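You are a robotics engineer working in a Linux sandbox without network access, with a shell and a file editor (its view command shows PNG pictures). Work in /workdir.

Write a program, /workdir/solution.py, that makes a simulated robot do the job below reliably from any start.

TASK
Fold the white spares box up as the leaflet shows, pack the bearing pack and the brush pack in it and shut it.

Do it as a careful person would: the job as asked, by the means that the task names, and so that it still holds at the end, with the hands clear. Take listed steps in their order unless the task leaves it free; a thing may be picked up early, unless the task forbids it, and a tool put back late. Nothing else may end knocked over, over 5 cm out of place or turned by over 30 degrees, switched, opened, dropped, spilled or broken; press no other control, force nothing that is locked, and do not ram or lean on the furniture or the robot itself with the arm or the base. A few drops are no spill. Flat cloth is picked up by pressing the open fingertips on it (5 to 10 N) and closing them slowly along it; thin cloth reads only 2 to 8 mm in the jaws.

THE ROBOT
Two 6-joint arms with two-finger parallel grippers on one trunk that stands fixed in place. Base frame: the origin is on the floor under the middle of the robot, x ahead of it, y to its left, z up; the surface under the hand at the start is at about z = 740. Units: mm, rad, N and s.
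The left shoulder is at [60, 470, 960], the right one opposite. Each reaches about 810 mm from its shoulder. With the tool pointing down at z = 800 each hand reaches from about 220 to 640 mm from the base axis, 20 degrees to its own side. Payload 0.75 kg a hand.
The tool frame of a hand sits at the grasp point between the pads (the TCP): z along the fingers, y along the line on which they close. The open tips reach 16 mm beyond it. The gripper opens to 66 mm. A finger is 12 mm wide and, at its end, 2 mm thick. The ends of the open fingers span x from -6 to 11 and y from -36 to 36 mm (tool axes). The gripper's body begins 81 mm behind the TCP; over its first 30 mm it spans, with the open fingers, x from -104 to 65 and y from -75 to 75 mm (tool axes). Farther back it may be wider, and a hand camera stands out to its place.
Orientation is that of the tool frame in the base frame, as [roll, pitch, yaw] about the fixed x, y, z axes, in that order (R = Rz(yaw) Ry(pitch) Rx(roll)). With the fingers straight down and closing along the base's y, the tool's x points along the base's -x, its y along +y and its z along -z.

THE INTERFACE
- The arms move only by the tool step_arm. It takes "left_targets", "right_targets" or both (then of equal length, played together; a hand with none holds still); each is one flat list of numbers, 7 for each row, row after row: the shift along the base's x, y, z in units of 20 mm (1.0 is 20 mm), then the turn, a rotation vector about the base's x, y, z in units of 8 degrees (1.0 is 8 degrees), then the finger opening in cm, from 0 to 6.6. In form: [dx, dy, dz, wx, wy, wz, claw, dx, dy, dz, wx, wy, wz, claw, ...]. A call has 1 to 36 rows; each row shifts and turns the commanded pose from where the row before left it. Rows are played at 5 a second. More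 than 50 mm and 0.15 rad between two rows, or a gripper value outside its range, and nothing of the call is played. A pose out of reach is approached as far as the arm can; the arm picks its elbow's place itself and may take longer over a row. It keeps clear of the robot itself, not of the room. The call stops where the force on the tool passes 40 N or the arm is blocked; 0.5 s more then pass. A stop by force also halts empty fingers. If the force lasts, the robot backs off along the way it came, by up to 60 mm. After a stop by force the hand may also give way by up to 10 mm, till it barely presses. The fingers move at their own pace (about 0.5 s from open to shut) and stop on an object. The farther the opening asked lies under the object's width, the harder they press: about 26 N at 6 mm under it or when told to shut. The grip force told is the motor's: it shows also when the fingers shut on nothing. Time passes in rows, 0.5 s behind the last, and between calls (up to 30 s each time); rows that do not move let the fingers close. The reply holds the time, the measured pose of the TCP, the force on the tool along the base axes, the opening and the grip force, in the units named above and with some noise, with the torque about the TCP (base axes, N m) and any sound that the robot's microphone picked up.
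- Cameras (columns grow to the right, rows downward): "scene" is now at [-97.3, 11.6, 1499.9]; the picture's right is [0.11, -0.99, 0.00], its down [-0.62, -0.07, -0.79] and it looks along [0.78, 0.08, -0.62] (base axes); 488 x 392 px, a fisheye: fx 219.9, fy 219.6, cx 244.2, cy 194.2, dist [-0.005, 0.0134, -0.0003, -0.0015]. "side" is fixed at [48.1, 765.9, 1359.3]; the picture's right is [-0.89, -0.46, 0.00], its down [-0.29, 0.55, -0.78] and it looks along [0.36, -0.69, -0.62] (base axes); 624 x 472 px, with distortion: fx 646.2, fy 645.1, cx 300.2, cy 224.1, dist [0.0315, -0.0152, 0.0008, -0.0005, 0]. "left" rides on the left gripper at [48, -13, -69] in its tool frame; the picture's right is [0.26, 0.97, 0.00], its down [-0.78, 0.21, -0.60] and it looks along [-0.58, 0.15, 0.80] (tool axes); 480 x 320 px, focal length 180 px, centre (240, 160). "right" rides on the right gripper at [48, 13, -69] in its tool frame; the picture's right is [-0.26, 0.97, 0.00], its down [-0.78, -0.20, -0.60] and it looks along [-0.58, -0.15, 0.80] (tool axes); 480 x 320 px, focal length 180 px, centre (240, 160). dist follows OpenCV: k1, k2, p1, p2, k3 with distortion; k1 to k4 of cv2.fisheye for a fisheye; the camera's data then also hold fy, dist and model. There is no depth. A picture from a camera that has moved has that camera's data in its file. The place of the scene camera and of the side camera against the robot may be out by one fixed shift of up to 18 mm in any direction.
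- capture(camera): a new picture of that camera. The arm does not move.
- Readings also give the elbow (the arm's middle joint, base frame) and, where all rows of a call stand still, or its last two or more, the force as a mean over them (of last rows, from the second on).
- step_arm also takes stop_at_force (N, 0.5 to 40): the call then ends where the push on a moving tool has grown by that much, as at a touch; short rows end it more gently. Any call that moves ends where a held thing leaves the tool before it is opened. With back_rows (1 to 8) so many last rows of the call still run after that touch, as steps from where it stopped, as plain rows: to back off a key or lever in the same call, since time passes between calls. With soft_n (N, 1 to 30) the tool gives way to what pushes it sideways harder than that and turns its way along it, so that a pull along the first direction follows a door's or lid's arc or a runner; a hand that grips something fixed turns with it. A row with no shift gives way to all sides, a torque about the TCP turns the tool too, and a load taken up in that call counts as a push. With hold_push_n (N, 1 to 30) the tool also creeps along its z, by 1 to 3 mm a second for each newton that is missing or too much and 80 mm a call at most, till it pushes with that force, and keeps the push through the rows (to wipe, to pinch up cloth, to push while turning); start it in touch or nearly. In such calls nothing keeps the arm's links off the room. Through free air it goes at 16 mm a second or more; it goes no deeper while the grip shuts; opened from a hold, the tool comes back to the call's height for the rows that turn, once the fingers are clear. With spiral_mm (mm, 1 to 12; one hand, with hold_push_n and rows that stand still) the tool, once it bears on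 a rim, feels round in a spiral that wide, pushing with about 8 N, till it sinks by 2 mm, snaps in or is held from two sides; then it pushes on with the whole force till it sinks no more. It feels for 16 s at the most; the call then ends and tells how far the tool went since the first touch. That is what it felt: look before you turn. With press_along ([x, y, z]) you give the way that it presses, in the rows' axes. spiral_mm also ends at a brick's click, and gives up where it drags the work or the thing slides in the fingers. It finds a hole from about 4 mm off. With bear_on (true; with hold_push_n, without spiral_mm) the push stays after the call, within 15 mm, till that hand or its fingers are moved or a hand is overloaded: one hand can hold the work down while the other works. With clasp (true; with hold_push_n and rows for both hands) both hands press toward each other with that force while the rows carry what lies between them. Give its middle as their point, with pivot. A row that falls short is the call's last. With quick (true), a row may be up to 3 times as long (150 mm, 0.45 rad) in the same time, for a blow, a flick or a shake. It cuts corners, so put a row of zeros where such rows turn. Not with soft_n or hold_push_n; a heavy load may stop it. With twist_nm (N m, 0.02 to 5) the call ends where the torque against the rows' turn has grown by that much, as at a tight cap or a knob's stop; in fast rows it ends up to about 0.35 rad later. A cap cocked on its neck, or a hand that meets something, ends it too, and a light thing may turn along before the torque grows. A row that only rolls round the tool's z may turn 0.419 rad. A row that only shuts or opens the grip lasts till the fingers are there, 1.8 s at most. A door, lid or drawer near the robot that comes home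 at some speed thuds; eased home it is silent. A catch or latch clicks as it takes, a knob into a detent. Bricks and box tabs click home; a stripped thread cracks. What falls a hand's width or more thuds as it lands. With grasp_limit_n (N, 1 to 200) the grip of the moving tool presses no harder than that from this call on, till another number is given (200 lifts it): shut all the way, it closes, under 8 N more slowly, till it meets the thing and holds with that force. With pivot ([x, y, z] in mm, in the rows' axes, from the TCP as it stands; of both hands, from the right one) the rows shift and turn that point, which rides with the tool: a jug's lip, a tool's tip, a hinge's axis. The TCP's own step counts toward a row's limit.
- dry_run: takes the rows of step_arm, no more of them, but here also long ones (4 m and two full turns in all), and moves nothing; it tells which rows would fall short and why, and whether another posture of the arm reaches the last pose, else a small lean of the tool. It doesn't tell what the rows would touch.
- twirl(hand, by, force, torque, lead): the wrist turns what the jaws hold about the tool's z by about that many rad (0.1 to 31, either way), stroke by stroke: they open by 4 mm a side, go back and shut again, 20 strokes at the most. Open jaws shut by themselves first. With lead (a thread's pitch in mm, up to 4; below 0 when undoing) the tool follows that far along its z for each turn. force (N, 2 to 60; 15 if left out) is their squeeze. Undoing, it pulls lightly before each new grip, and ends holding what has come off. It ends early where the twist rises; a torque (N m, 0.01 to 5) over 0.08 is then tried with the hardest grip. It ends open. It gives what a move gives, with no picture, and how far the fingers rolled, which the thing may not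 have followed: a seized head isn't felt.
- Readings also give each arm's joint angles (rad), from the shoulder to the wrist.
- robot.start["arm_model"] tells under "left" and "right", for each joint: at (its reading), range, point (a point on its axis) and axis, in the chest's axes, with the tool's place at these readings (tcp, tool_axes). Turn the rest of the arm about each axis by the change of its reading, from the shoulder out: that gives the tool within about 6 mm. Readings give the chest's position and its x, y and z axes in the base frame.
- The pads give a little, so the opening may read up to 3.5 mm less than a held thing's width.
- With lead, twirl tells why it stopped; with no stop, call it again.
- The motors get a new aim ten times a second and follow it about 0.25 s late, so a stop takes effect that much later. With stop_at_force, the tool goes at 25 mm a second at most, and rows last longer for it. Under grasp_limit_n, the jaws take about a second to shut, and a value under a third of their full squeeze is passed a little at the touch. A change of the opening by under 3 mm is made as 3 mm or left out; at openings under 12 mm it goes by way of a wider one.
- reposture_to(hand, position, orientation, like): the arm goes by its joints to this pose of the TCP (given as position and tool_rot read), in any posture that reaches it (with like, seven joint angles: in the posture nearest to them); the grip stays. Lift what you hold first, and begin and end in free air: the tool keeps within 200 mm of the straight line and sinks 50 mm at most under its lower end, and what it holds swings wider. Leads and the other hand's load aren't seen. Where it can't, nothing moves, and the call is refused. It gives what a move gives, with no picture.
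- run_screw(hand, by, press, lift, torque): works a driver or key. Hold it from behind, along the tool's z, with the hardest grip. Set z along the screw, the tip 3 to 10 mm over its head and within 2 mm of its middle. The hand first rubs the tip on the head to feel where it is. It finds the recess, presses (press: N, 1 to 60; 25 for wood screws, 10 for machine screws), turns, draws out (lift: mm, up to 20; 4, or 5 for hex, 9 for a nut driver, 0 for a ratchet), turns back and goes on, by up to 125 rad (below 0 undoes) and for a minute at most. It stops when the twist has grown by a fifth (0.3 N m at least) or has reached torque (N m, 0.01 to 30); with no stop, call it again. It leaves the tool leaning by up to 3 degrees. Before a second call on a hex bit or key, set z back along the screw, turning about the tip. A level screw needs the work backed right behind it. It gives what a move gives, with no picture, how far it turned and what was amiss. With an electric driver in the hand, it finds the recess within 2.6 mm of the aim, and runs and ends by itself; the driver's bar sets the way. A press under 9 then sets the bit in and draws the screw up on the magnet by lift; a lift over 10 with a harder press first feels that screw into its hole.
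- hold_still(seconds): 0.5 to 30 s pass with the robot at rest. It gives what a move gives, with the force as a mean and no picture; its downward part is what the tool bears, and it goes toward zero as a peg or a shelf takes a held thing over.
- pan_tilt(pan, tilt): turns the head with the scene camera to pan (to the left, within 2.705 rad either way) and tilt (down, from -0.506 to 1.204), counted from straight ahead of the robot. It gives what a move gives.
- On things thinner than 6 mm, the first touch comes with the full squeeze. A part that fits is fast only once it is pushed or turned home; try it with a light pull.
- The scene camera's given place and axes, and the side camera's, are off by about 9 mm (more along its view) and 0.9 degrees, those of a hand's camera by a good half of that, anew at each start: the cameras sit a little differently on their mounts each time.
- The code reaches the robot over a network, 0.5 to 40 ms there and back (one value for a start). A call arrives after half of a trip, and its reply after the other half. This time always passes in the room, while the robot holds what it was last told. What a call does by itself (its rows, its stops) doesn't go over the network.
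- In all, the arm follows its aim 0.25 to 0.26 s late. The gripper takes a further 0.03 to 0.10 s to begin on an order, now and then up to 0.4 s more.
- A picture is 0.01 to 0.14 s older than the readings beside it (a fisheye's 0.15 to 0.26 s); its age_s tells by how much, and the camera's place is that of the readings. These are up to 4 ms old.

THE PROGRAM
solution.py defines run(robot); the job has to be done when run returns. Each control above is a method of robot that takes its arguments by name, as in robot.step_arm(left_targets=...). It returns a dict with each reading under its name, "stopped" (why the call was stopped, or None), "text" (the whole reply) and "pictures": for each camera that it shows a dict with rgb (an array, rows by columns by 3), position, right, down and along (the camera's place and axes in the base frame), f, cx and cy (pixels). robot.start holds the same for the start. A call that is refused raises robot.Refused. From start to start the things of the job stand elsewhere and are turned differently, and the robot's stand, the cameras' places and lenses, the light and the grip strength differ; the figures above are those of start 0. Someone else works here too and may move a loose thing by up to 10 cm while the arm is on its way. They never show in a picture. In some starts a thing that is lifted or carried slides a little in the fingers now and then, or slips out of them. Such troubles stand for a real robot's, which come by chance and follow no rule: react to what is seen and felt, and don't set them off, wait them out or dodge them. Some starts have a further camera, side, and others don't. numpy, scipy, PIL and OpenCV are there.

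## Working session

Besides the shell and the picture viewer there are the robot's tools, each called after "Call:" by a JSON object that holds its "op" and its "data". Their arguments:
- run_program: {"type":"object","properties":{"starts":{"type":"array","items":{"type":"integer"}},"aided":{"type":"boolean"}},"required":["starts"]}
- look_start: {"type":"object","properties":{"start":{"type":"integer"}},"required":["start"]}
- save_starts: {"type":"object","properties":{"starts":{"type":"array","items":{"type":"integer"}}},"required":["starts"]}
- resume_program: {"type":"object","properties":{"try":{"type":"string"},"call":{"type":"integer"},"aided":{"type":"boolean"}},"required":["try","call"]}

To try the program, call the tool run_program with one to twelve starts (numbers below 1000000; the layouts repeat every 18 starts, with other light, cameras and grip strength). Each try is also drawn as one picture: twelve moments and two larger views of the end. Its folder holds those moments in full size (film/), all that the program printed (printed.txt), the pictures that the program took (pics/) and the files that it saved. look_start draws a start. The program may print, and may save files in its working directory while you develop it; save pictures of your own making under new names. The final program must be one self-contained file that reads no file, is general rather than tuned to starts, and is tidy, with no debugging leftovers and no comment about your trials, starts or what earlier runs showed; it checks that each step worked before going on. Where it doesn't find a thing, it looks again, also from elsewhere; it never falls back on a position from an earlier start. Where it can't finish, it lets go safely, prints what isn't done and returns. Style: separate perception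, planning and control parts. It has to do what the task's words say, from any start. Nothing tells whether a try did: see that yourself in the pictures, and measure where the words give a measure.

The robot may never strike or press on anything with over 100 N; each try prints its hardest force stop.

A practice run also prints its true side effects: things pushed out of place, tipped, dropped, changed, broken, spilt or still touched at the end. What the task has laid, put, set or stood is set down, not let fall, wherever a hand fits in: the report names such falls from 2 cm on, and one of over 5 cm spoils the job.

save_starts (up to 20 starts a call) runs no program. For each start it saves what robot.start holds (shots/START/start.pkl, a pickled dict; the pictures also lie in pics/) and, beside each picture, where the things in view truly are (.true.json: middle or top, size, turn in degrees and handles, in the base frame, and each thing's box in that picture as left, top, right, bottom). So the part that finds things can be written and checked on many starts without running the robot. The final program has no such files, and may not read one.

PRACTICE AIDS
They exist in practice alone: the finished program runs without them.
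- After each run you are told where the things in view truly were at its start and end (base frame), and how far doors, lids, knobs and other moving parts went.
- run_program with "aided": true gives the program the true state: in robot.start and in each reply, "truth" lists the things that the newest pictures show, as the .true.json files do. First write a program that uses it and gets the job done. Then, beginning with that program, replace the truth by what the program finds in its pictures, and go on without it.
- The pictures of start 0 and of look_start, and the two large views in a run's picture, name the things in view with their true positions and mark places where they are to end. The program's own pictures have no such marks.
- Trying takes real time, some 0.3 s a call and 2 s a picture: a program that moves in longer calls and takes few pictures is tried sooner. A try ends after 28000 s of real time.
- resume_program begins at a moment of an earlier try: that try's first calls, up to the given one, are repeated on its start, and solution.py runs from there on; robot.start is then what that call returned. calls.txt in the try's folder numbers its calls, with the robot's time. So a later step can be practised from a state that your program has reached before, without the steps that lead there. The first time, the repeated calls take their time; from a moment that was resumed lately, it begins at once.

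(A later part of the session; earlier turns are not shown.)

```bash
cd /workdir && cat src/d_planning.py
```

```text
# ------------------------------------------------------------------------------------------------
# Planning: manoeuvres, as lists of moves in the frame of the thing that is worked on
# ------------------------------------------------------------------------------------------------

DOWN = np.diag([-1.0, 1.0, -1.0])
RESTS = {"left": Waypoint(make_pose(DOWN, (300, 400, 1000)), push=np.zeros(3), by_joints=True, fixed=True),
         "right": Waypoint(make_pose(DOWN, (300, -400, 1000)), push=np.zeros(3), by_joints=True, fixed=True)}
CREASE_KEEPS = 0.595      # the share of a held fold that stays after the card has sprung back
CREASE_SECONDS = 8.0
FIRM, GENTLE = 200.0, 9.0
LOW_CARRY, HIGH_CARRY = 30.0, 75.0


class Move:
    """Waypoints for one hand or both, how to play them, and what has to hold after them."""

    free = False         # nothing is touched
    squeeze = None       # the limit of the grip
    sliding = False      # the jaws slide along what they touch, so they may lose it
    hard = False         # a hand presses so hard that the robot may cut the move short; that does no harm
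    when = None          # a test of the hands' readings; the move is left out if it fails
    exact = False        # the goal is insisted on
    trim = False         # the push is corrected by its reading
    wait = 0.0           # seconds to stay
    width = None         # the range that the opening has to be in
    lag = None           # how far the fingertips may fall short
    confirm = False      # the hand's camera checks that the box is still in its place

    def __init__(self, paths, **terms):
        self.paths = {side: path if isinstance(path, list) else [path] for side, path in paths.items()}
        vars(self).update(terms)


def by(side, path, **terms):
    return Move({side: path}, **terms)


def aim(tip, along, across, offset=0.0, flip=1, **terms):
    """The waypoint that has tip at offset from the middle between the fingertips, toward across."""
    pose = tip_pose(tip, along, np.multiply(across, flip, dtype=float))
    return Waypoint(pose @ make_pose(position=(0, -offset * flip, 0)), **terms)


def shifted(point, shift, **terms):
    return Waypoint(make_pose(point.pose[:3, :3], point.pose[:3, 3] + shift), **terms)


def slanted(toward, angle_deg):
    """The direction that is turned from straight down toward a level one."""
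    angle = np.radians(angle_deg)
    return np.sin(angle) * np.asarray(toward, float) - np.cos(angle) * Z


def approach(side, goal, grip, heights, way=Z, confirm=True):
    """Comes to the first height over a waypoint from anywhere, then sinks in stages."""
    hover = by(side, shifted(goal, way * heights[0], grip=grip, by_joints=True), free=True, confirm=confirm)
    return [hover] + [by(side, shifted(goal, way * height), free=True, lag=9) for height in heights[1:]]


def press_down(side, point, force):
    return [by(side, [point, Waypoint(push=-force / 2 * Z)], lag=9, trim=True),
            by(side, Waypoint(push=-force * Z, rows=2), trim=True)]


def leave(side, point, height=90.0, way=Z):
    return [by(side, [Waypoint(push=np.zeros(3)), shifted(point, way * height)], free=True)]


def pinch(side, width=None, squeeze=FIRM):
    return [by(side, [Waypoint(grip=0), Waypoint(rows=3)], squeeze=squeeze, width=width)]


def rest(side):
    return [by(side, RESTS[side], free=True)]


def other(side):
    return SIDES[1 - SIDES.index(side)]


def pinned(side, spot, along, across, work, grip=0, force=16):
    """The work, done by one hand while the other presses the box onto the table."""
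    tip = aim([*spot, 5], along, across)
    return (approach(side, tip, grip, (95, 17, 5)) + press_down(side, tip, force)
            + work + rest(other(side)) + leave(side, tip))


class Flap:
    """A flap that is lifted from the table: the hand for it, the place on its crease and the hand's lean."""

    def __init__(self, name, side, shift, lean_deg=0.0):
        panel = PANELS[name]
        self.name, self.side, self.lean_deg = name, side, lean_deg
        self.depth, self.inward = panel.depth, -panel.outward
        self.origin = panel.hinge * [1, 1, 0] + Y * shift

    def place(self, inward, height):
        return self.origin + inward * self.inward + height * Z


FLAPS = {flap.name: flap for flap in (
    Flap("left side", "left", 58, 15), Flap("right side", "left", 58, 22),
    Flap("inner wall", "right", 0), Flap("lid flap", "left", 0))}


def lift_flap(flap, flip, tilt_deg, top_deg):
    """Presses beside the crease with one finger, nips the flap's edge with the other and tilts it up."""
    side, span = flap.side, min(66.0, flap.depth + 10)

    def nip(angle_deg, width, **terms):
        along = slanted(-flap.inward, angle_deg)
        return aim(flap.place(6.5, 4.5), along, flap.inward, width / 2, flip, **terms)

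    level = nip(tilt_deg, span, rows=2)
    return approach(side, level, span, (80, 20, 7)) + press_down(side, level, 18) + [
        by(side, [nip(tilt_deg, span - 4, grip=span - 14, drag=-Z), Waypoint(rows=3)], squeeze=GENTLE),
        by(side, nip(tilt_deg + 4, span - 4, rows=8)),
        by(side, nip(top_deg, span - 4 - top_deg / 10, rows=10), wait=3),
        by(side, [nip(top_deg - 10, 66, grip=66, rows=4), nip(0, 66, rows=5)])] + leave(side, nip(0, 66))


def fold_flap(flap, flip, now_deg, top_deg):
    """Pushes a lifted flap over with the outer finger and keeps it there till the crease has set."""
    def behind(angle_deg, bias=3.0):
        cos, sin = np.cos(np.radians(angle_deg)), np.sin(np.radians(angle_deg))
        if angle_deg <= 90:
            inward, height = (bias - flap.depth) * cos - 1.5 * sin, max(flap.depth * sin - 17, 1)
        else:
            inward, height = (17 - flap.depth) * cos - 1.5 * sin, (flap.depth - 17) * sin - 1.5 * cos
        return aim(flap.place(inward, height + 3.5), slanted(-Y, flap.lean_deg), flap.inward, -33, flip, speed=8)

    def arc(first, last, bias=3.0):
        return [behind(angle, bias) for angle in np.linspace(first, last, int(abs(last - first) / 8) + 2)]

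    side, first = flap.side, min(max(now_deg - 8, 20), 75)
    back = arc(top_deg, min(CREASE_KEEPS * top_deg - 12, 75), -6)
    work = approach(side, shifted(behind(first), 4 * Z - 13 * flap.inward), 66, (85, 0)) + [
        by(side, arc(first, top_deg), exact=True, wait=CREASE_SECONDS), by(side, back)] + leave(side, back[-1])
    return pinned(other(side), (0, -65), (0.1, 0.8, -1), Y, work)


def on_panel(name, angles, spot, along, flip):
    """The waypoint that pinches a panel at a spot of the flat blank, with the fingers along it."""
    return Waypoint(panel_poses(angles)[name] @ tip_pose([*spot, BOARD / 2], [*along, 0], Z * flip))


def turn_panel(side, held, now_deg, top_deg, grip):
    """Pinches a panel, bends it over till the crease has set, and eases it back. held(angle) is the hand's pose."""
    def arc(first, last):
        return [held(angle) for angle in np.linspace(first, last, int(abs(last - first) / 7) + 2)[1:]]

    eased_deg = CREASE_KEEPS * top_deg + 3
    taken, eased = held(now_deg), held(eased_deg)
    return approach(side, taken, grip, (80, 0), -taken.pose[:3, 2]) + pinch(side, (0.5, 6)) + [
        by(side, arc(now_deg, top_deg), wait=CREASE_SECONDS, width=(0.5, 6)), by(side, arc(top_deg, eased_deg)),
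        by(side, Waypoint(grip=24, rows=3))] + leave(side, eased, 75, -eased.pose[:3, 2])


def turn_ear(name, flip, now_deg, top_deg):
    """Takes an ear from above and turns it into the box, far enough for it to stay square."""
    panel = PANELS[name]
    out, end = np.sign(panel.hinge[:2])
    side = "left" if end > 0 else "right"

    def held(angle_deg):
        return on_panel(name, {panel.parent: 87, name: angle_deg}, (115 * out, 118.3 * end), (-out, 0), flip)

    work = turn_panel(side, held, now_deg, top_deg, 36)
    return pinned(other(side), (0, -112 * end), (0.1, 0.5 * end, -1), Y, work)


ROLL_X = 42.0


def across_front(y, z, tilt_deg, offset, **terms):
    """A waypoint of the hand that works on the front wall; it leans forward by the tilt."""
    return aim((ROLL_X, y, z), slanted(Y, tilt_deg), Y, offset, **terms)


def raise_front_wall():
    """Slips the outer finger under the lifted inner wall and brings the front wall upright."""
    def outer(y, z, tilt_deg):
        return across_front(y, z + 1.5, tilt_deg, -33, speed=8)

    push = [outer(-165, 5, 45), outer(-150, 12, 45), outer(-138, 22, 45), outer(-122, 36, 42),
            outer(-102, 44, 38), outer(-84, 45, 33)]
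    return approach("right", outer(-213, 6, 45), 66, (85, 24, 4)) + [
        by("right", outer(-200, 6, 45), free=True), by("right", push, wait=5),
        by("right", [outer(-102, 44, 33), outer(-130, 45, 33)]), by("right", outer(-175, 115, 33), free=True)]


def roll_inner_wall(now):
    """One finger strokes the inner wall over the ears and down while the other backs the front wall."""
    def stroke(front, top, inner, out, high, push=(0, 0)):
        poses = panel_poses({"front wall": max(front, now["front wall"] - 5), "wall top": max(top, now["wall top"]),
                             "inner wall": max(inner, min(now["inner wall"] - 5, 95))})
        stroking = apply(poses["inner wall"], [0, -143.4 - out, -1.5])[1:]
        span = stroking - apply(poses["front wall"], [0, -81.6 - high, -1])[1:]
        tilt_deg, width = min(np.degrees(np.arctan2(span[1], span[0])), 60), np.linalg.norm(span)
        return across_front(*stroking, tilt_deg, width / 2, grip=width, speed=5, push=np.array([0, *push], float))

    first = stroke(0, 0, 0, 34, 48)
    strokes = [
        [first, stroke(68, 3, 28, 38, 48), stroke(84, 8, 38, 42, 48), stroke(85, 12, 60, 44, 45)],
        [stroke(85, 13, 80, 45, 42), stroke(86, 14, 95, 46, 38, (0, -3))],
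        [stroke(86, 15, 110, 46, 34, (-2, -7)), stroke(85, 20, 120, 46, 30, (-3, -10))],
        [stroke(83, 32, 122, 46, 26, (0, -9)), Waypoint(rows=8)],
        across_front(-64, 28, 0, 13, grip=26, push=-4 * Z, speed=5),
        across_front(-68, 28, 0, 9, grip=18, push=np.zeros(3), speed=5)]
    both_walls = [across_front(-78.2, 26, 0, 0, grip=0, rows=3), Waypoint(rows=6)]
    unjam = [across_front(-75, 14, -8, 0, grip=28, speed=6), Waypoint(grip=0), Waypoint(rows=6),
             across_front(-77, 14, 10, 0, rows=10), Waypoint(rows=3)]
    return (approach("right", first, first.grip, (60, 12), unit(Z / 2 - Y), confirm=False)
            + [by("right", path, sliding=True) for path in strokes]
            + [by("right", both_walls, sliding=True, squeeze=GENTLE)]
            + [by("right", unjam, sliding=True, when=lambda hands: hands["right"].width > 17)] * 3
            + [by("right", both_walls, sliding=True, width=(7.5, 17), lag=18)])


def press_tabs():
    """Presses on the wall's top, while the right hand holds the walls together, till the tabs click."""
    def unlocked(side, path, **terms):
        return by(side, path, when=lambda hands: not hands.clicked, sliding=True, **terms)

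    def squeezed(limit):
        return unlocked("right", Waypoint(grip=0, rows=6), squeeze=limit, hard=True)

    along = slanted(turn(-Z * 0.26) @ X, 28)
    aside = by("left", aim((-110, 30, 130), along, X, grip=0, by_joints=True), free=True)
    beside = by("left", aim((-68, -45, 88), along, X), free=True)
    moves = [aside, beside]
    for y in (-77.5, -74.5, -80.5):
        top = aim((-55, y, 62), along, X)
        moves += [unlocked("left", shifted(top, -along * 18, push=np.zeros(3)), free=True), squeezed(GENTLE),
                  unlocked("left", shifted(top, -along * 8), free=True)]
        moves += [unlocked("left", [shifted(top, along * force / 6, push=-force * Z, rows=3), Waypoint(rows=3)],
                           hard=True) for force in (10, 17, 23)]
        moves += [squeezed(FIRM), squeezed(GENTLE), unlocked("right", Waypoint(grip=12.5), hard=True, wait=2)]
    moves += [by("left", Waypoint(push=-17 * Z, rows=2), hard=True), by("right", Waypoint(grip=30, rows=3), hard=True),
              by("left", Waypoint(push=-22 * Z, rows=2), hard=True, wait=4)]
    return moves + leave("left", aim((-55, -75, 62), along, X), 16, -along) + [beside, aside] + rest("left")


def close_front(now):
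    """Raises the front wall, rolls the inner wall over and presses its tabs into the floor."""
    along = slanted(-Y, 25)
    clamp, loose = (aim((x, 25, 28), along, X) for x in (-81.5, -85.5))
    moves = approach("left", loose, 45, (90, 35, 0), -along) + [
        by("left", [clamp.changed(grip=0), Waypoint(rows=3)], squeeze=FIRM, width=(0.5, 6)),
        by("left", Waypoint(push=-12 * Z, rows=2))]
    if now["front wall"] < 32:
        moves += raise_front_wall()
        now = {**now, "front wall": 43}
    moves += roll_inner_wall(now)
    moves += [by("left", [Waypoint(push=np.zeros(3)), Waypoint(grip=30, rows=3)])] + leave("left", clamp, 80)
    moves += press_tabs() + [by("right", Waypoint(grip=66, rows=3))]
    return moves + leave("right", across_front(-78.2, 24, 0, 0))


def from_behind(y, z, rise_deg, **terms):
    return aim((0, y, z), slanted(-Y, 90 - rise_deg), X, **terms)


def on_lid(wall_deg, lid_deg, out=138.0, **terms):
    """The shut left fingers against the lid's outside, this far out from its crease."""
    angles = {"back wall": wall_deg, "lid": lid_deg}
    pose = panel_poses(angles)["lid"]
    rise = np.interp(wall_deg + lid_deg, [33, 90, 130], [22, 40, 50])
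    corner = 6 * np.sqrt(1 - (slanted(-Y, 90 - rise) @ pose[:3, 2]) ** 2)
    return from_behind(*apply(pose, (0, 136.5 + out, -corner))[1:], rise, **terms)


def behind_lid(wall_deg):
    """Brings the left fingers under a lid that slants up."""
    under = on_lid(max(wall_deg - 10, 13), 0)
    far = shifted(under, 55 * Y)
    return [by("left", from_behind(*(tip_of(far.pose)[1:] + [15, 100]), 50, grip=0, by_joints=True), free=True),
            by("left", far, free=True), by("left", shifted(under, 0), free=True)]


def on_lid_flap(wall_deg, lid_deg, flap_deg, pull=0.0, lean_deg=0.0, **terms):
    """The left jaws on the lid's flap, from its end. They pull the lid straight by this many mm."""
    angles = {"back wall": wall_deg, "lid": lid_deg, "lid flap": flap_deg}
    point = on_panel("lid flap", angles, (0, 312), (turn(Z * np.radians(lean_deg)) @ -Y)[:2], -1)
    return shifted(point, pull * slanted(Y, 90 + wall_deg + lid_deg), **terms)


def raise_back_wall(now):
    """Lifts the lid by its flap to break the back wall's crease, then stands the wall up from behind."""
    def lifted(wall_deg, pull, **terms):
        return on_lid_flap(wall_deg, 0, 48 - wall_deg / 8, pull, **terms)

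    work, wall = [], now["back wall"]
    if wall < 17:
        scoop, loose = shifted(lifted(wall, 0), 4 * Z), on_lid_flap(24, 0, 36, grip=30, rows=3)
        work += approach("left", shifted(scoop, 32 * Y), 44, (70, 0)) + [
            by("left", scoop.changed(speed=10)), by("left", lifted(wall, 0, grip=10, rows=3)), *pinch("left", (0.5, 6)),
            by("left", [lifted(angle, 3) for angle in np.linspace(wall, 62, 11)[1:]], wait=6),
            by("left", [lifted(angle, 1) for angle in np.linspace(56, 26, 5)]),
            by("left", loose), *leave("left", loose, 50, -loose.pose[:3, 2])]
        wall = 23
    up = [on_lid(angle, 8, 132, speed=15) for angle in np.linspace(wall - 3, 90, 10)] + [on_lid(90, 14)]
    down = [on_lid(angle, 0) for angle in (80, 65, 50, 34)]
    work += behind_lid(wall) + [by("left", up, wait=CREASE_SECONDS, lag=9), by("left", down),
                                by("left", [shifted(down[-1], 60 * Y), shifted(down[-1], 70 * Y + 110 * Z)], free=True)]
    return pinned("right", (0, 15), (0, 0.37, -1), X, work)


def steadied(work):
    """Work on the raised lid, while the open right fingers keep the box from tipping and turning."""
    return pinned("right", (0, 0), (0, 0.45, -1), X, work, 66, 18)


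def turn_wing(name, now, flip, slant_deg):
    """Takes a wing of the raised lid by its far corner and turns it up as far as there is room for the fingers."""
    out = np.sign(PANELS[name].hinge[0])
    along = (turn(-Z * out * np.radians(slant_deg)) @ -Y)[:2]

    def held(angle_deg):
        return on_panel(name, {**now, name: angle_deg}, [119 * out, 267] + 16 * along, along, flip)

    return steadied(turn_panel("left", held, now[name], 106, 40))


def crimp_wing(name, now, flip, top_deg):
    """Moves the open jaws in astride the lid and a wing that stands up, till they hold the wing far over."""
    lid, out = panel_poses(now)["lid"], np.sign(PANELS[name].hinge[0])

    def astride(inward, behind, width):
        pose = lid @ tip_pose([(77 - inward) * out, 252, width / 2 - behind], -Y, Z * flip)
        return Waypoint(pose, grip=width, speed=6)

    way = [astride(*stage) for stage in ((-48, 12, 48), (-12, 10, 49), (6, 7, 44), (19, 4, 34), (30, 1.5, 26))]
    crimp = astride(40, 1.5, 1 + PANELS[name].depth * np.sin(np.radians(top_deg)))
    return steadied(approach("left", way[0], way[0].grip, (75, 0), lid[:3, 1]) + [
        by("left", way[1:], sliding=True), by("left", [crimp, Waypoint(rows=3)], sliding=True, wait=CREASE_SECONDS),
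        by("left", way[::-1], sliding=True)] + leave("left", way[0], 75, lid[:3, 1]))


def turn_lid_flap(now, lean_deg, top_deg):
    """Turns the flap of the raised lid in, and brings the lid to a slant that suits the arm meanwhile."""
    def held(angle_deg):
        share = (angle_deg - now["lid flap"]) / (top_deg - now["lid flap"])
        return on_lid_flap(between(now["back wall"], 38, share), between(now["lid"], 1, share), angle_deg, 1, lean_deg)

    return steadied(turn_panel("left", held, now["lid flap"], top_deg, 40))


def shut_lid(now):
    """One hand lowers the lid; the other keeps the box from sliding, then steers the flap in behind the front wall."""
    def at(y, z, **terms):
        return aim((0, y, z), (0, 1, -0.6), Z, **terms)

    def on_flap(flap_deg):
        pose = panel_poses({"back wall": 90, "lid": 61, "lid flap": flap_deg})["lid flap"]
        return at(*apply(pose, (0, 330, -1.5))[1:], speed=8)

    def lowered(lid_deg, **terms):
        return on_lid(90, lid_deg, 125, speed=8, **terms)

    wall = now["back wall"]
    moves = behind_lid(wall) + [
        by("right", at(-130, 130, grip=0, by_joints=True), free=True),
        by("right", at(-105, 48), free=True), by("right", at(-85.5, 44, speed=8), free=True),
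        by("left", [on_lid(angle, 8, 130, speed=15) for angle in np.linspace(wall - 3, 90, 7)], lag=9),
        by("left", [lowered(angle) for angle in (15, 28, 40, 46)], lag=7),
        by("left", [lowered(angle) for angle in (52, 57, 61)], lag=7, wait=3),
        by("right", [at(-125, 60), at(-130, 130)], free=True), by("right", on_flap(42), free=True),
        by("right", [on_flap(angle) for angle in (60, 75, 90, 105)])]
    moves += [Move({"left": lowered(angle), "right": at(y, z, speed=6)})
              for angle, y, z in ((67, -58, 78), (72, -55, 68), (75, -50, 67), (80, -58, 66))]
    moves += [by("right", [at(-95, 68), at(-130, 100)], free=True)] + rest("right")
    home = [lowered(85), lowered(90.5, push=-4 * Z), Waypoint(rows=3)]
    return moves + [by("left", home, wait=CREASE_SECONDS)] + leave("left", lowered(90))


def press_lid(side, flip):
    tip = aim((0, -50, 58), slanted(Y if side == "right" else -Y, 15), X, flip=flip)
    return approach(side, tip, 0, (90, 30)) + [
        by(side, [tip.changed(speed=5), Waypoint(push=-5 * Z, rows=3)], wait=CREASE_SECONDS)] + leave(side, tip)


def slide_blank(side, spot, flip, motion):
    """Presses on the flat blank with the open fingertips and drags it by a motion of its frame."""
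    start = aim([*spot, 4.5], -Z, X, flip=flip)
    end = Waypoint(motion @ start.pose, speed=8)
    way = end.pose[:3, 3] - start.pose[:3, 3] + 1e-3 * X
    end = end.changed(push=5 * unit(way) - 12 * Z, drag=unit(way) - Z / 2)
    return approach(side, start, 66, (80, 16, 5)) + press_down(side, start, 12) + [by(side, end)] + leave(side, end)


def carry_box(side, spot, flip, motion):
    """Takes the box by a side wall and draws it over the table by a motion of its frame."""
    held, loose = (aim((x, spot[1], 30), -Z, X, flip=flip) for x in (spot[0], spot[0] * 1.03))
    end = Waypoint(motion @ held.pose, speed=12)
    return approach(side, loose, 40, (80, 0)) + [
        by(side, [held.changed(grip=0), Waypoint(rows=3)], squeeze=FIRM, width=(0.5, 6)),
        by(side, shifted(end, Z, speed=12), width=(0.5, 6)),
        by(side, end.changed(grip=34, rows=3))] + leave(side, end, 80)


def over_pack(pose, hold, height, **terms):
    """The right hand over a pack. The hold is the tool's lean along the pack, and its flip."""
    lean_deg, flip = hold
    return aim(pose[:3, 3] + height * Z, slanted(pose[:3, 0], lean_deg), pose[:3, 1], flip=flip, **terms)


def hover_over(pose, hold):
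    grasp = over_pack(pose, hold, 7)
    return [by("right", shifted(grasp, -133 * grasp.pose[:3, 2], grip=66, by_joints=True), free=True)]


def holding(name):
    """The range of openings at which the jaws hold a pack."""
    return PACK_SIZES[name][1] - 5, PACK_SIZES[name][1] + 3


def set_pack(name, way, end, hold, height):
    """Carries a pack along a way, then to a height over its end, and sets it down there."""
    release = over_pack(end, hold, 6.5)
    return [by("right", way + [shifted(release, height * Z)], free=True, width=holding(name)),
            by("right", shifted(release, 20 * Z, speed=20), free=True, width=holding(name), lag=9),
            by("right", release.changed(speed=7)),
            by("right", Waypoint(grip=PACK_SIZES[name][1] + 7, rows=2))] + leave("right", release, 110)


def move_pack(name, start, end, hold, height):
    """Takes a pack by its long sides, carries it low, lifts it to a height near its end and sets it down."""
    grasp = over_pack(start, hold, 7)
    step = step_between(grasp.pose, over_pack(end, hold, 7).pose)
    near = Waypoint(nudged(grasp.pose, step * max(1 - 200 / np.linalg.norm(step[:3]), 0)))
    return [by("right", shifted(grasp, -30 * grasp.pose[:3, 2]), free=True, lag=9),
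            by("right", grasp.changed(speed=7), free=True, lag=9), *pinch("right", holding(name)),
            by("right", shifted(grasp, LOW_CARRY * Z, speed=15), free=True, width=holding(name)),
            *set_pack(name, [shifted(near, LOW_CARRY * Z), shifted(near, height * Z)], end, hold, height)]


# ------------------------------------------------------------------------------------------------
# Planning: whether a manoeuvre can be done, where to do it, and where to look from
# ------------------------------------------------------------------------------------------------

STAND = np.array([[[-300, -700, 780], [190, 700, 830]],
                  *([shoulder - [60, 60, 130], shoulder + [60, 60, 60]] for shoulder in SHOULDERS.values())])
LONGEST_REACH = 596.0


class Planner:
    """Tries manoeuvres out on the model. A margin is in mm, or in hundredths of a rad for a joint."""

    def __init__(self, hands):
        self.hands, self.table = hands, None

    def joint_margin(self, side, q):
        reach = np.linalg.norm(arm_chain(side, q)[2][3] - SHOULDERS[side])
        travel = np.minimum(q - JOINT_LOW, JOINT_HIGH - q).min()
        return min(LONGEST_REACH - reach, 100 * travel - 8, 100 * abs(q[4]) - 30)

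    def hand(self, side, q, grip):
        """The tool's pose, the hand's blocks, points on them, and points along the forearm."""
        pose, _, joints = arm_chain(side, q + self.hands[side].calibration[:6])
        blocks = hand_blocks(side, grip)
        forearm = joints[2] + np.linspace(0, 1, 12)[:, None] * (joints[3] - joints[2])
        return pose, blocks, apply(pose, block_points(blocks)).reshape(-1, 3), forearm

    def room_margin(self, hand):
        _, _, points, forearm = hand
        margins = [outside_blocks(STAND, points).min() - 10, outside_blocks(STAND, forearm).min() - 40]
        return min(*margins, self.table.room_behind(points - 0.6 * (points[:, 2:] - TABLE_Z) * X) - 10)

    @staticmethod
    def gap_between(first, second):
        if np.linalg.norm(first[0][:3, 3] - second[0][:3, 3]) > 420:
            return np.inf
        gaps = []
        for (pose, blocks, _, _), (_, _, points, forearm) in ((first, second), (second, first)):
            gaps += [outside_blocks(blocks, apply(inverse(pose), points)).min(),
                     outside_blocks(blocks, apply(inverse(pose), forearm)).min() - 58]
        return min(gaps)

    def margin(self, moves, frame, enough=0.0):
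        """The least margin of the moves, played from the rests; gives up once it is under enough."""
        state = {side: (self.hands[side].joints_for(RESTS[side].pose), 66.0) for side in SIDES}
        least, stages = np.inf, []
        for move in moves:
            for side, path in move.paths.items():
                for point in path:
                    first, grip = state[side]
                    q = first if point.pose is None else self.hands[side].joints_for(
                        point.placed(frame).pose, None if point.by_joints else first)
                    if q is None or not point.by_joints and np.abs(q - first).max() > 2:
                        return -np.inf
                    least = min(least, self.joint_margin(side, q))
                    if point.push is not None and point.push[2] < -5:
                        least = min(least, tip_of(tool_pose(side, q))[0] - self.table.near - 12)
                    if least < enough:
                        return least
                    for share in (0.15, 0.4, 0.7, 0.85, 1) if point.by_joints else (1,):
                        state[side] = (between(first, q, share), grip if point.grip is None else point.grip)
                        stages.append((side, dict(state)))
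        for side, state in stages:
            moving, still = (self.hand(name, *state[name]) for name in (side, other(side)))
            least = min(least, self.room_margin(moving), self.gap_between(moving, still) - 4)
            if least < enough:
                break
        return least

    def choose(self, variants, frame, enough=0.0):
        """The first of these manoeuvres that has enough margin, or None."""
        return next((moves for moves in variants if self.margin(moves, frame, enough) >= enough), None)

    def pack_hold(self, name, start, ends, height):
        """The most upright way to hold a pack that reaches one of the ends, and that end."""
        for enough in (10.0, 0.0):
            for lean_deg, end, flip in itertools.product((0, 8, -8, 16, -16, 24, -24, 32, -32), ends, (1, -1)):
                hold, end = (lean_deg, flip), turned_like(end, start)
                moves = hover_over(start, hold) + move_pack(name, start, end, hold, height)
                if self.margin(moves, np.eye(4), enough) >= enough:
                    return hold, end
        raise Failure(f"the {name} is out of reach")

    def stands_well(self, box, needs, spare=0.0):
        """Whether the box is on the table with these points of it, and clear of what stands there."""
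        support = apply(box.pose, [(*point, 0) for point in [(-55, -80), (-55, 80), *needs]])
        return (support[:, 0].min() >= self.table.near + spare
                and self.table.room_behind(np.vstack(box.corners())) >= 10 + spare)

    def station(self, variants, box, wish, needs, yaws_deg):
        """The box's pose nearest to the wished place at which one of the manoeuvres goes with ease."""
        shifts = sorted(itertools.product(range(-30, 136, 15), range(-120, 121, 15), yaws_deg),
                        key=lambda s: s[0] ** 2 + s[1] ** 2 + (3 * (s[2] - yaws_deg[0])) ** 2)
        for enough in (8.0, 3.0):
            for x, y, yaw_deg in shifts:
                pose = flat_pose(wish[0] + x, wish[1] + y, np.radians(yaw_deg), box.pose[2, 3])
                if self.stands_well(Box(pose, box.angles), needs, enough) and self.choose(variants, pose, enough):
                    return pose
        return None

    def viewpoints(self, side, distances, leans_deg, rolls_deg, focus, swing_deg=0.0):
        """Tool poses whose camera has the focus in the middle of what the fingers leave free."""
        heading = np.arctan2(*(focus - SHOULDERS[side])[1::-1])
        sight = CAMERA_MOUNTS[side][:3, :3] @ unit([0, -85, 180])
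        for distance, lean, roll in itertools.product(distances, leans_deg, rolls_deg):
            rotation = (turn(Z * heading) @ turn(-Y * np.radians(lean)) @ turn(X * np.radians(swing_deg))
                        @ turn(Z * np.radians(roll)) @ DOWN)
            yield make_pose(rotation, focus - rotation @ (CAMERA_MOUNTS[side][:3, 3] + distance * sight))

    def good_viewpoints(self, choices, box, targets):
        """The safe ones of these (side, tool pose); first those that show most of the targets, and largest."""
        def worth(choice):
            side, pose = choice
            local = apply(inverse(pose @ CAMERA_MOUNTS[side]), targets)
            across, down = (local[:, :2] / np.maximum(local[:, 2:], 1) * 180).T
            free = (np.abs(across) < 230) & (down > -152) & (down < np.interp(np.abs(across), [70, 170], [-28, 5]))
            return (free / np.linalg.norm(local, axis=1) ** 0.5).sum()

        rim = box.rim_points()
        for side, pose in sorted(choices, key=worth, reverse=True):
            q = self.hands[side].joints_for(pose)
            if q is not None and self.joint_margin(side, q) > 5:
                hand = self.hand(side, q, 66)
                if self.room_margin(hand) > 20 and outside_blocks(hand[1], apply(inverse(pose), rim)).min() > 45 \
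                        and tip_of(pose)[2] > TABLE_Z + 65:
                    yield side, pose
```

```bash
cd /workdir && cat src/e_job.py
```

```text
# ------------------------------------------------------------------------------------------------
# The job: looking, acting and checking, step by step
# ------------------------------------------------------------------------------------------------

HEAD_PAN, HEAD_TILT = 0.15, 0.85
# For each look at the flat blank: the distance, the tool's lean, swing and roll, and the spot on the blank.
CALIBRATION_LOOKS = ((350, 5, 0, 60, 30), (260, 12, 0, 50, 60), (220, 30, 20, -60, -60), (220, 30, -20, -10, 100),
                     (210, 5, 15, 40, -100), (210, 35, 0, 80, 0), (190, 10, -15, 10, -80))
PACK_PLACES = {"bearing pack": -16.0, "brush pack": 39.0}
LOCKED_FOLDS = {"front wall": 90, "wall top": 87, "inner wall": 92, "left side": 90, "right side": 89,
                "left front ear": 90, "right front ear": 90}
LID_STATION, RAISED_LID = (385, 30), {"back wall": (24, 52)}
NIP_TILTS = (-2.8, -1.8, -3.8, -2.8, -1.0, -4.6)
TRIES = 6


class Job:
    def __init__(self, robot):
        self.robot = robot
        self.hands = Hands(robot)
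        self.planner = Planner(self.hands)
        self.box = None
        self.locked = {}
        self.trail = 3.0
        self.scene_pose = None

    # Moving

    def play(self, move, frame):
        """Plays a move, given in this frame; where sliding jaws lose what they touch, it is taken up again."""
        paths = {side: [point.placed(frame) for point in path] for side, path in move.paths.items()}
        options = {"grasp_limit_n": move.squeeze} if move.squeeze else None
        for _ in range(TRIES):
            if self.hands.move(move.free, options, **paths):
                return
            if not (move.sliding and self.hands.lost_hold):
                break
        if not move.hard:
            raise Failure("a move was stopped")

    def perform(self, moves, frame=None):
        """Plays a manoeuvre, given in this frame or else in the box's, and checks it move by move."""
        for move in moves:
            if move.when and not move.when(self.hands):
                continue
            self.play(move, self.box.pose if frame is None else frame)
            for side in move.paths:
                arm = self.hands[side]
                if move.exact:
                    arm.settle_aim(0.8)
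                    self.hands.close_in(side)
                if move.lag and arm.lag > move.lag:
                    raise Failure(f"the {side} hand met something")
                if move.width and not move.width[0] <= arm.width <= move.width[1]:
                    raise Failure(f"the {side} hand doesn't hold what it should")
                if move.trim:
                    arm.trim_push()
                if move.confirm:
                    self.confirm(side)
            if move.wait:
                self.hands.wait(move.wait)

    def go_to_rest(self, *sides):
        for side in sorted(sides, key=lambda side: -tip_of(self.hands[side].target)[2]):
            if np.linalg.norm(step_between(self.hands[side].target, RESTS[side].pose)) > 3:
                self.perform(rest(side), np.eye(4))

    def draw_back(self, side):
        """Opens the jaws where they hold something, and takes the hand to its rest by the first way that is free."""
        arm = self.hands[side]
        if tip_of(arm.pose)[2] < TABLE_Z + 230:
            opening = 66 if arm.width > 6 else arm.width + 16 if arm.width > 0.5 else 0
            self.hands.move(False, **{side: Waypoint(grip=opening, rows=3)})
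            arm.restart()
            along, home = arm.pose[:3, 2], unit((SHOULDERS[side] - arm.pose[:3, 3]) * [1, 1, 0])
            for way in (unit(Z - along) * 100, -along * 80, Z * 70, Z * 40 + home * 60):
                point = shifted(Waypoint(arm.pose), way)
                if arm.joints_for(point.pose, arm.q) is not None and self.hands.move(**{side: point}):
                    break
        self.go_to_rest(side)

    def let_go(self):
        """Takes the pressure off and draws the hands back, the upper one first."""
        self.hands.move(False, **{side: Waypoint(push=np.zeros(3), rows=2) for side in SIDES})
        for side in 2 * sorted(SIDES, key=lambda side: -tip_of(self.hands[side].pose)[2]):
            with contextlib.suppress(Failure):
                self.draw_back(side)

    def try_to(self, action):
        """Runs an action; where it fails, lets go and gives the reason."""
        try:
            action()
        except Failure as failure:
            self.let_go()
            return failure
        return None

    # Looking

    def view(self, camera):
        picture = self.robot.capture(camera=camera)["pictures"][camera]
        pose = self.scene_pose
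        if camera != "scene":
            pose = true_camera_pose(camera, self.hands[camera].q, self.hands[camera].calibration)
        view = View(picture, pose, self.planner.table)
        if self.scene_pose is None:
            return view
        view.balance_on(self.box)
        for side in SIDES:
            blocks = hand_blocks(side, self.hands[side].width)
            view.blank_out(apply(self.hands[side].pose, block_points(blocks[5:] if side == camera else blocks)))
        return view

    def view_from(self, choices, targets):
        """A view of the targets from the best of these (side, tool pose) that a hand gets to, and that hand."""
        for side, pose in itertools.islice(self.planner.good_viewpoints(choices, self.box, targets), 0, 15, 5):
            self.go_to_rest(other(side))
            moves = [by(side, Waypoint(pose, 66, by_joints=True), free=True)]
            if self.try_to(lambda: self.perform(moves, np.eye(4))) is None:
                return self.view(side), side
        raise Failure("no hand gets a view of the box")

    def find_blank(self):
        """Looks for the flat blank with the head, turning it further if need be."""
        start = Box(flat_pose(420, 100, 0, TABLE_Z))
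        for pan in (HEAD_PAN, HEAD_PAN + 0.5, HEAD_PAN - 0.5):
            self.robot.pan_tilt(pan=pan, tilt=HEAD_TILT)
            view = self.view("scene")
            self.box, match = find_box(view, start, np.radians(np.arange(-180, 180, 4)))
            if match > 0.45:
                self.planner.table = Table(view, self.box)
                return
        raise Failure("the flat box isn't to be seen")

    def sight_blank(self, side, look, first, doubt):
        """Shows the blank to a hand's camera; gives the sighting, or None if the blank doesn't fit."""
        distance, lean, swing, roll, spot = look
        sign = 1 if side == "left" else -1
        foci = [apply(self.box.pose, (x, spot + 40 * sign + y, 0))
                for x in (-90, -40, 10) for y in range(-160, 161, 40)]
        choices = [(side, pose) for focus in foci
                   for pose in self.planner.viewpoints(side, [distance], [lean], [roll * sign], focus, swing * sign)]
        try:
            view, box = self.view_from(choices, self.box.rim_points())[0], self.box
        except Failure:
            return None
        if first:
            box = find_box(view, box, yaw_of(box.pose) + np.radians(np.arange(-15, 16, 3)))[0]
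        fit = Fit([view], box, 1e-3, {}, 14 if first else 8)
        if not fit.good(doubt):
            return None
        return side, self.hands[side].q.copy(), inverse(box.pose) @ view.pose, fit.camera_information()

    def calibrate_arms(self, doubt):
        """Learns where the hands truly are from looks at the flat blank; tells if it lay still."""
        self.find_blank()
        before, sightings = self.box.pose, []
        for side in SIDES:
            for look in CALIBRATION_LOOKS:
                sighting = self.sight_blank(side, look, all(seen[0] != side for seen in sightings), doubt)
                if sighting:
                    sightings.append(sighting)
                    pose, calibrations, misses = calibrate(
                        sightings, self.box.pose, {name: self.hands[name].calibration for name in SIDES})
                    self.box = Box(pose)
                    for name in SIDES:
                        self.hands[name].calibration = calibrations[name]
            self.go_to_rest(side)
        known = self.box
        self.find_blank()
        moved = np.linalg.norm(step_between(before, self.box.pose) * [1, 1, 1, 100, 100, 100]) > 12
        if moved or any(sum(seen[0] == side for seen in sightings) < 4 for side in SIDES) or misses.max() > 12:
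            return False
        view = self.view("scene")
        view.pose = nudged(view.pose, np.r_[known.pose[:3, 3] - self.box.pose[:3, 3], 0, 0, 0])
        self.box = known
        Fit([view], known, 1e-3, {}, 6)
        self.scene_pose = view.pose
        view.balance_on(known)
        self.planner.table = Table(view, known)
        return True

    def get_bearings(self):
        self.hands.move(**{side: RESTS[side].changed(grip=66) for side in SIDES})
        if not any(self.calibrate_arms(doubt) for doubt in (0.4, 0.55, 0.7)):
            raise Failure("the hands' cameras can't make out the flat box")

    def close_view(self, names, sides=SIDES, distances=(250, 320)):
        """A view of the box from one of these hands, with the named panels well in it, and that hand."""
        everything = self.box.rim_points()
        special = self.box.rim_points(names) if names else everything
        targets = np.vstack([everything[::3], special[np.linspace(0, len(special) - 1, 200).astype(int)]])
        choices = [(side, pose) for side in sides for pose in self.planner.viewpoints(
            side, distances, (0, 12, 24, 36), range(-180, 180, 20), targets.mean(0))]
        return self.view_from(choices, targets)

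    def fit_box(self, views, unsure, place_spread):
        """Fits the box to the views; unsure gives a range for each fold that may lie anywhere in it.

        Gives the fit, and how clearly the least clear of those folds is seen.
        """
        spreads = {**dict.fromkeys(self.loose_folds(), 2.5), **dict.fromkeys(unsure, 4.0)}
        box, lead = self.box, np.inf
        for _ in range(2):
            box = before = Box(Fit(views, box, place_spread, spreads, 0.4 * len(views)).box.pose, box.angles)
            if unsure:
                angles, lead = best_folds(views, box, unsure)
                box = box.folded(angles)
            if all(abs(box.angles[name] - before.angles[name]) < 10 for name in unsure):
                break
        return Fit(views, box, 4, spreads, 0.4 * len(views)), lead

    def loose_folds(self):
        return [name for name, angle in self.box.angles.items() if angle and name not in self.locked]

    def look(self, unsure=None, thorough=False):
        """Brings the box's place and folds up to date; searches the table if it isn't where it was."""
        unsure = {name: limits for name, limits in (unsure or {}).items() if name not in self.locked}
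        for attempt in range(3):
            if attempt:
                self.go_to_rest(*SIDES)
                view = self.view("scene")
                self.box = find_box(view, self.box, yaw_of(self.box.pose) + np.radians(np.arange(-48, 49, 4)))[0]
                self.box = Box(self.fit_box([view], unsure, 8)[0].box.pose, self.box.angles)
            view, side = self.close_view(list(unsure), distances=(250 + 40 * attempt, 320 + 40 * attempt))
            fit, lead = self.fit_box([view], unsure, 12)
            if fit.agreeing > fit.opposing and (thorough or lead < 20 or not fit.good()):
                self.box = Box(fit.box.pose, self.box.angles)
                fit, lead = self.fit_box([view, self.close_view(list(unsure), [other(side)])[0]], unsure, 5)
            if fit.good(0.4 + 0.15 * attempt):
                self.box = fit.box
                return
        raise Failure("the box can't be made out")

    def confirm(self, side):
        """Checks from a hovering hand that the box is still in its place, and corrects that place."""
        view, spreads = self.view(side), dict.fromkeys(self.loose_folds(), 1.5)
        camera = view.pose
        for place_spread in (2.5, 6):
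            view.pose = camera
            fit = Fit([view], self.box, place_spread, spreads, 0.7)
            if fit.good() or place_spread < 6 and fit.opposing <= max(15, 1.5 * fit.agreeing):
                break
        else:
            raise Failure("the box isn't where it was")
        if fit.good() and self.hands[side].grip > 20:
            spot = np.r_[tip_of(self.hands[side].pose)[:2], TABLE_Z]
            self.box = Box(fit.seen_from(view, camera, spot), self.box.angles)

    def locate_pack(self, name):
        """A pack's rough pose, from the head or else from the right hand flown over the table."""
        table = self.planner.table
        bounds = (table.near - 60, table.right - 20), (760, 450)
        self.go_to_rest(*SIDES)
        pose = find_pack(self.view("scene"), name, *bounds, 3.0)
        for y in (-300, -150, 0):
            if pose is None:
                self.perform([by("right", aim((360, y, 980), slanted(X, 12), X, grip=66, by_joints=True), free=True)],
                             np.eye(4))
                pose = find_pack(self.view("right"), name, *bounds, 2.0)
        if pose is None:
            raise Failure(f"the {name} isn't to be seen")
        return pose

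    # Placing the box

    def raised_sides(self):
        """The x of each side wall that stands up."""
        return [PANELS[name].hinge[0] for name in ("left side", "right side") if self.box.angles[name] > 70]

    def shift_box(self, goal):
        """Carries the box toward a pose, or drags it and learns how far it trails the fingertips."""
        spots, manoeuvre = [(x, y) for x in self.raised_sides() for y in (0, 35, -35)], carry_box
        way = unit(goal[:3, 3] - self.box.pose[:3, 3] + 1e-3 * X)
        if not spots:
            spots, manoeuvre = [(0, 40), (0, -40), (-40, 60), (40, 60), (-40, -60), (40, -60)], slide_blank
            goal = nudged(goal, np.r_[self.trail * way, 0, 0, 0])
        for share in (1, 0.5):
            motion = nudged(np.eye(4), share * step_between(np.eye(4), inverse(self.box.pose) @ goal))
            moves = self.planner.choose((manoeuvre(side, spot, flip, motion) for spot in spots
                                         for side in SIDES for flip in (1, -1)), self.box.pose, 3)
            if moves:
                break
        else:
            raise Failure("the box is out of reach")
        self.go_to_rest(other(next(iter(moves[0].paths))))
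        failure = self.try_to(lambda: self.perform(moves))
        expected = self.box.pose if failure else self.box.pose @ motion
        self.box = Box(expected, self.box.angles)
        self.look()
        if manoeuvre is slide_blank and not failure:
            self.trail = np.clip((expected[:3, 3] - self.box.pose[:3, 3]) @ way, 0, 20)

    def place_for(self, variants, wish, needs=()):
        """Brings the box to where one of the manoeuvres is possible, and gives that one."""
        for _ in range(TRIES):
            moves = self.planner.stands_well(self.box, needs) and self.planner.choose(variants, self.box.pose)
            if moves:
                return moves
            yaw_deg = np.degrees(yaw_of(self.box.pose))
            goal = None if self.raised_sides() else self.planner.station(variants, self.box, wish, needs, [yaw_deg])
            if goal is None:
                goal = self.planner.station(variants, self.box, wish, needs, [0, 10, -10, 20, -20, 30, -30])
            if goal is None:
                raise Failure("there is no place on the table where the hands can do it")
            self.try_to(self.clear_packs)
            self.shift_box(goal)
        raise Failure("the box doesn't get to its place")

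    def work(self, variants, wish, needs=()):
        moves = self.place_for(variants, wish, needs)
        self.go_to_rest(other(next(iter(moves[0].paths))))
        self.perform(moves)

    def achieve(self, what, done, attempt, unsure):
        """Repeats an attempt till a look shows that it has worked."""
        trouble = "it didn't stay"
        for count in range(TRIES):
            if done():
                return
            trouble = self.try_to(lambda: attempt(count)) or trouble
            self.look(unsure)
            if unsure and not done():
                self.look(unsure, thorough=True)
        if not done():
            raise Failure(f"{what}: {trouble}")

    # The steps

    def lift(self, name, wish, top_deg=45, least_deg=12):
        flap = FLAPS[name]
        edge = flap.place(15 - flap.depth, 0)[:2]

        def attempt(count):
            top = top_deg - self.box.angles[name] / 2
            self.work([lift_flap(flap, flip, NIP_TILTS[count], top) for flip in self.flips(flap)], wish, [edge])
            self.box = self.box.folded({name: top_deg / 2})

        self.achieve(f"the {name} doesn't lift", lambda: self.box.angles[name] > least_deg, attempt, {name: (0, 51)})

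    @staticmethod
    def flips(flap):
        return (-1, 1) if flap.inward[0] < 0 else (1, -1)

    def set_crease(self, name, wanted_deg, slack_deg, limit_deg, variants, wish, unsure=()):
        """Bends a panel by one of variants(angle); each time as much farther as it has stayed short, up to a limit."""
        top = wanted_deg / CREASE_KEEPS

        def attempt(count):
            nonlocal top
            short = wanted_deg - self.box.angles[name]
            if short < 20:
                top = min(top + (short - 3) / CREASE_KEEPS, limit_deg)
            self.work(variants(top), wish)
            ears = {ear: -7 for ear, panel in PANELS.items() if panel.parent == name}
            self.box = self.box.folded({name: wanted_deg, **ears})

        self.achieve(f"the {name} doesn't stay up", lambda: self.box.angles[name] > wanted_deg - slack_deg,
                     attempt, {name: (0, 111), **dict(unsure)})

    def fold_side(self, name):
        def variants(top_deg):
            return [fold_flap(FLAPS[name], flip, self.box.angles[name], top_deg) for flip in self.flips(FLAPS[name])]

        self.lift(name, (400, 85))
        self.set_crease(name, 86, 10, 150, variants, (400, 85))

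    def fold_ear(self, name, wish, wanted_deg):
        def attempt(count):
            flips = (1, -1) if "front" in name else (-1, 1)
            top = wanted_deg / CREASE_KEEPS + 4 * count
            self.work([turn_ear(name, flip, self.box.angles[name], top) for flip in flips], wish)
            self.box = self.box.folded({name: wanted_deg})

        self.achieve(f"the {name} doesn't stay in", lambda: self.box.angles[name] > wanted_deg - 8,
                     attempt, {name: (-51, 111)})

    def fold_front(self):
        def attempt(count):
            self.hands.clicked = False
            try:
                self.work([close_front(self.box.angles)], (400, 25))
            finally:
                if self.hands.clicked:
                    self.locked = LOCKED_FOLDS
                    self.box = self.box.folded(LOCKED_FOLDS)

        self.achieve("the front wall doesn't lock", lambda: self.locked, attempt,
                     {"front wall": (0, 92), "inner wall": (8, 112)})

    def fold_back_wall(self):
        def attempt(count):
            self.work([raise_back_wall(self.box.angles)], LID_STATION)
            self.box = self.box.folded({"back wall": 41, "lid": 4, "lid flap": 28})

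        self.lift("lid flap", (392, -130), 52, 18)
        self.achieve("the back wall doesn't come up", lambda: self.box.angles["back wall"] > 30,
                     attempt, {"back wall": (0, 66), "lid": (-9, 45)})

    def fold_wing(self, name):
        def attempt(count):
            self.work([turn_wing(name, self.box.angles, flip, slant_deg)
                       for slant_deg in (22, 15) for flip in (-1, 1)], LID_STATION)
            self.box = self.box.folded({name: 62})

        def variants(top_deg):
            return [crimp_wing(name, self.box.angles, flip, top_deg) for flip in (-1, 1)]

        self.achieve(f"the {name} doesn't come up", lambda: self.box.angles[name] > 52,
                     attempt, {name: (0, 111), **RAISED_LID})
        self.set_crease(name, 95, 6, 168, variants, LID_STATION, RAISED_LID)

    def fold_lid_flap(self):
        def variants(top_deg):
            return [turn_lid_flap(self.box.angles, lean_deg, top_deg) for lean_deg in (20, 10)]

        self.set_crease("lid flap", 70, 8, 125, variants, LID_STATION, RAISED_LID)

    def fold_box(self):
        for side in SIDES:
            self.fold_side(f"{side} side")
        self.lift("inner wall", (400, -30), 52, 20)
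        for side in SIDES:
            self.fold_ear(f"{side} front ear", (400, -30), 89)
        for side in SIDES:
            self.fold_ear(f"{side} back ear", (400, 30), 92)
        self.fold_front()
        self.fold_back_wall()
        for side in SIDES:
            self.fold_wing(f"{side} lid wing")
        self.fold_lid_flap()

    def carry_pack(self, name, pose, goals, height):
        """Follows a pack with the right hand's camera till it lies under the hand, then moves it to a goal."""
        for _ in range(TRIES):
            hold, goal = self.planner.pack_hold(name, pose, goals, height)
            self.perform(hover_over(pose, hold), np.eye(4))
            seen = find_pack(self.view("right"), name, pose[:2, 3] - 170, pose[:2, 3] + 170, 1.0, pose[2, 3])
            if seen is None:
                raise Failure(f"the {name} isn't where it was")
            step, pose = step_between(pose, turned_like(seen, pose)), turned_like(seen, pose)
            if np.linalg.norm(step[:3]) < 14 and abs(step[5]) < 0.2:
                try:
                    return self.perform(move_pack(name, pose, goal, hold, height), np.eye(4))
                except Failure:
                    self.put_back(name, pose, hold, height)
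                    raise
        raise Failure(f"the {name} doesn't lie still")

    def put_back(self, name, pose, hold, height):
        """Sets a pack that is still in the jaws down where it came from."""
        arm, (least, most) = self.hands["right"], holding(name)
        if arm.grip < least < arm.width < most:
            up = shifted(Waypoint(arm.pose), max(TABLE_Z + height + 7 - tip_of(arm.pose)[2], 0) * Z)
            self.perform(set_pack(name, [up], pose, hold, height), np.eye(4))

    def clear_packs(self):
        """Lays the packs aside where they would be in the way of the folding."""
        table = self.planner.table
        if self.box.angles["back wall"] > 17:
            return
        aside = max(table.right + 80, -370)
        places = [flat_pose(x, aside, yaw, TABLE_Z)
                  for x in np.arange(max(table.near + 70, 320), 610, 35) for yaw in (0, -0.4, 0.4)]
        for _ in range(2 * TRIES):
            poses = {name: self.locate_pack(name) for name in PACK_SIZES}
            waiting = [name for name in poses if poses[name][1, 3] > aside + 45]
            if not waiting:
                return
            name = min(waiting, key=lambda name: poses[name][0, 3])
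            pose, (second,) = poses.pop(name), poses.values()
            free = [place for place in places if np.linalg.norm(place[:2, 3] - second[:2, 3]) > 120]
            self.try_to(lambda: self.carry_pack(name, pose, free, LOW_CARRY))
        raise Failure("the packs can't be laid aside")

    def is_packed(self, name):
        """Whether a pack lies on the box's floor; where it is at the box, a hand looks closer."""
        pose, middle = self.locate_pack(name), self.box.pose[:2, 3]
        if np.linalg.norm(pose[:2, 3] - middle) < 130:
            closer = find_pack(self.close_view(["floor"])[0], name, middle - 130, middle + 130, 1.5, TABLE_Z + BOARD)
            pose = pose if closer is None else closer
        corners = apply(inverse(self.box.pose) @ pose, cuboid_corners(PACK_SIZES[name]))
        return np.abs(corners[:, :2]).max() < 70

    def pack(self, name):
        def attempt(count):
            farthest = flat_pose(0, max(PACK_PLACES.values()), 0, BOARD)
            self.place_for([hover_over(farthest, hold) + set_pack(name, [], farthest, hold, HIGH_CARRY)
                            for hold in itertools.product((0, 8), (1, -1))], (385, -30))
            pose = self.locate_pack(name)
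            goal = self.box.pose @ flat_pose(0, PACK_PLACES[name], 0, BOARD)
            self.carry_pack(name, pose, [goal], HIGH_CARRY)

        self.achieve(f"the {name} doesn't get into the box", lambda: self.is_packed(name), attempt, {})

    def lid_angle(self):
        return self.box.angles["back wall"] + self.box.angles["lid"]

    def shut(self):
        def attempt(count):
            if self.lid_angle() > 160:
                self.work([press_lid(side, flip) for side in SIDES for flip in (1, -1)], (385, -30))
            else:
                self.work([shut_lid(self.box.angles)], (385, -30))
            self.box = self.box.folded({"back wall": 88, "lid": 93, "lid flap": 88})

        self.achieve("the lid doesn't stay shut", lambda: self.lid_angle() > 169, attempt,
                     {"back wall": (26, 92), "lid": (-8, 96)})

    def stages(self):
        return [("finding the box", self.get_bearings), ("laying the packs aside", self.clear_packs),
                ("folding the box", self.fold_box),
                *((f"packing the {name}", lambda name=name: self.pack(name)) for name in PACK_SIZES),
                ("shutting the box", self.shut), ("drawing the hands back", lambda: self.go_to_rest(*SIDES))]

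    def do_all(self):
        stages = self.stages()
        for index, (_, stage) in enumerate(stages):
            try:
                stage()
            except (Failure, self.robot.Refused) as failure:
                print(f"Not done: {', '.join(name for name, _ in stages[index:])} ({failure}).")
                self.let_go()
                return
        print("The box is folded, packed and shut.")


def run(robot):
    Job(robot).do_all()
```

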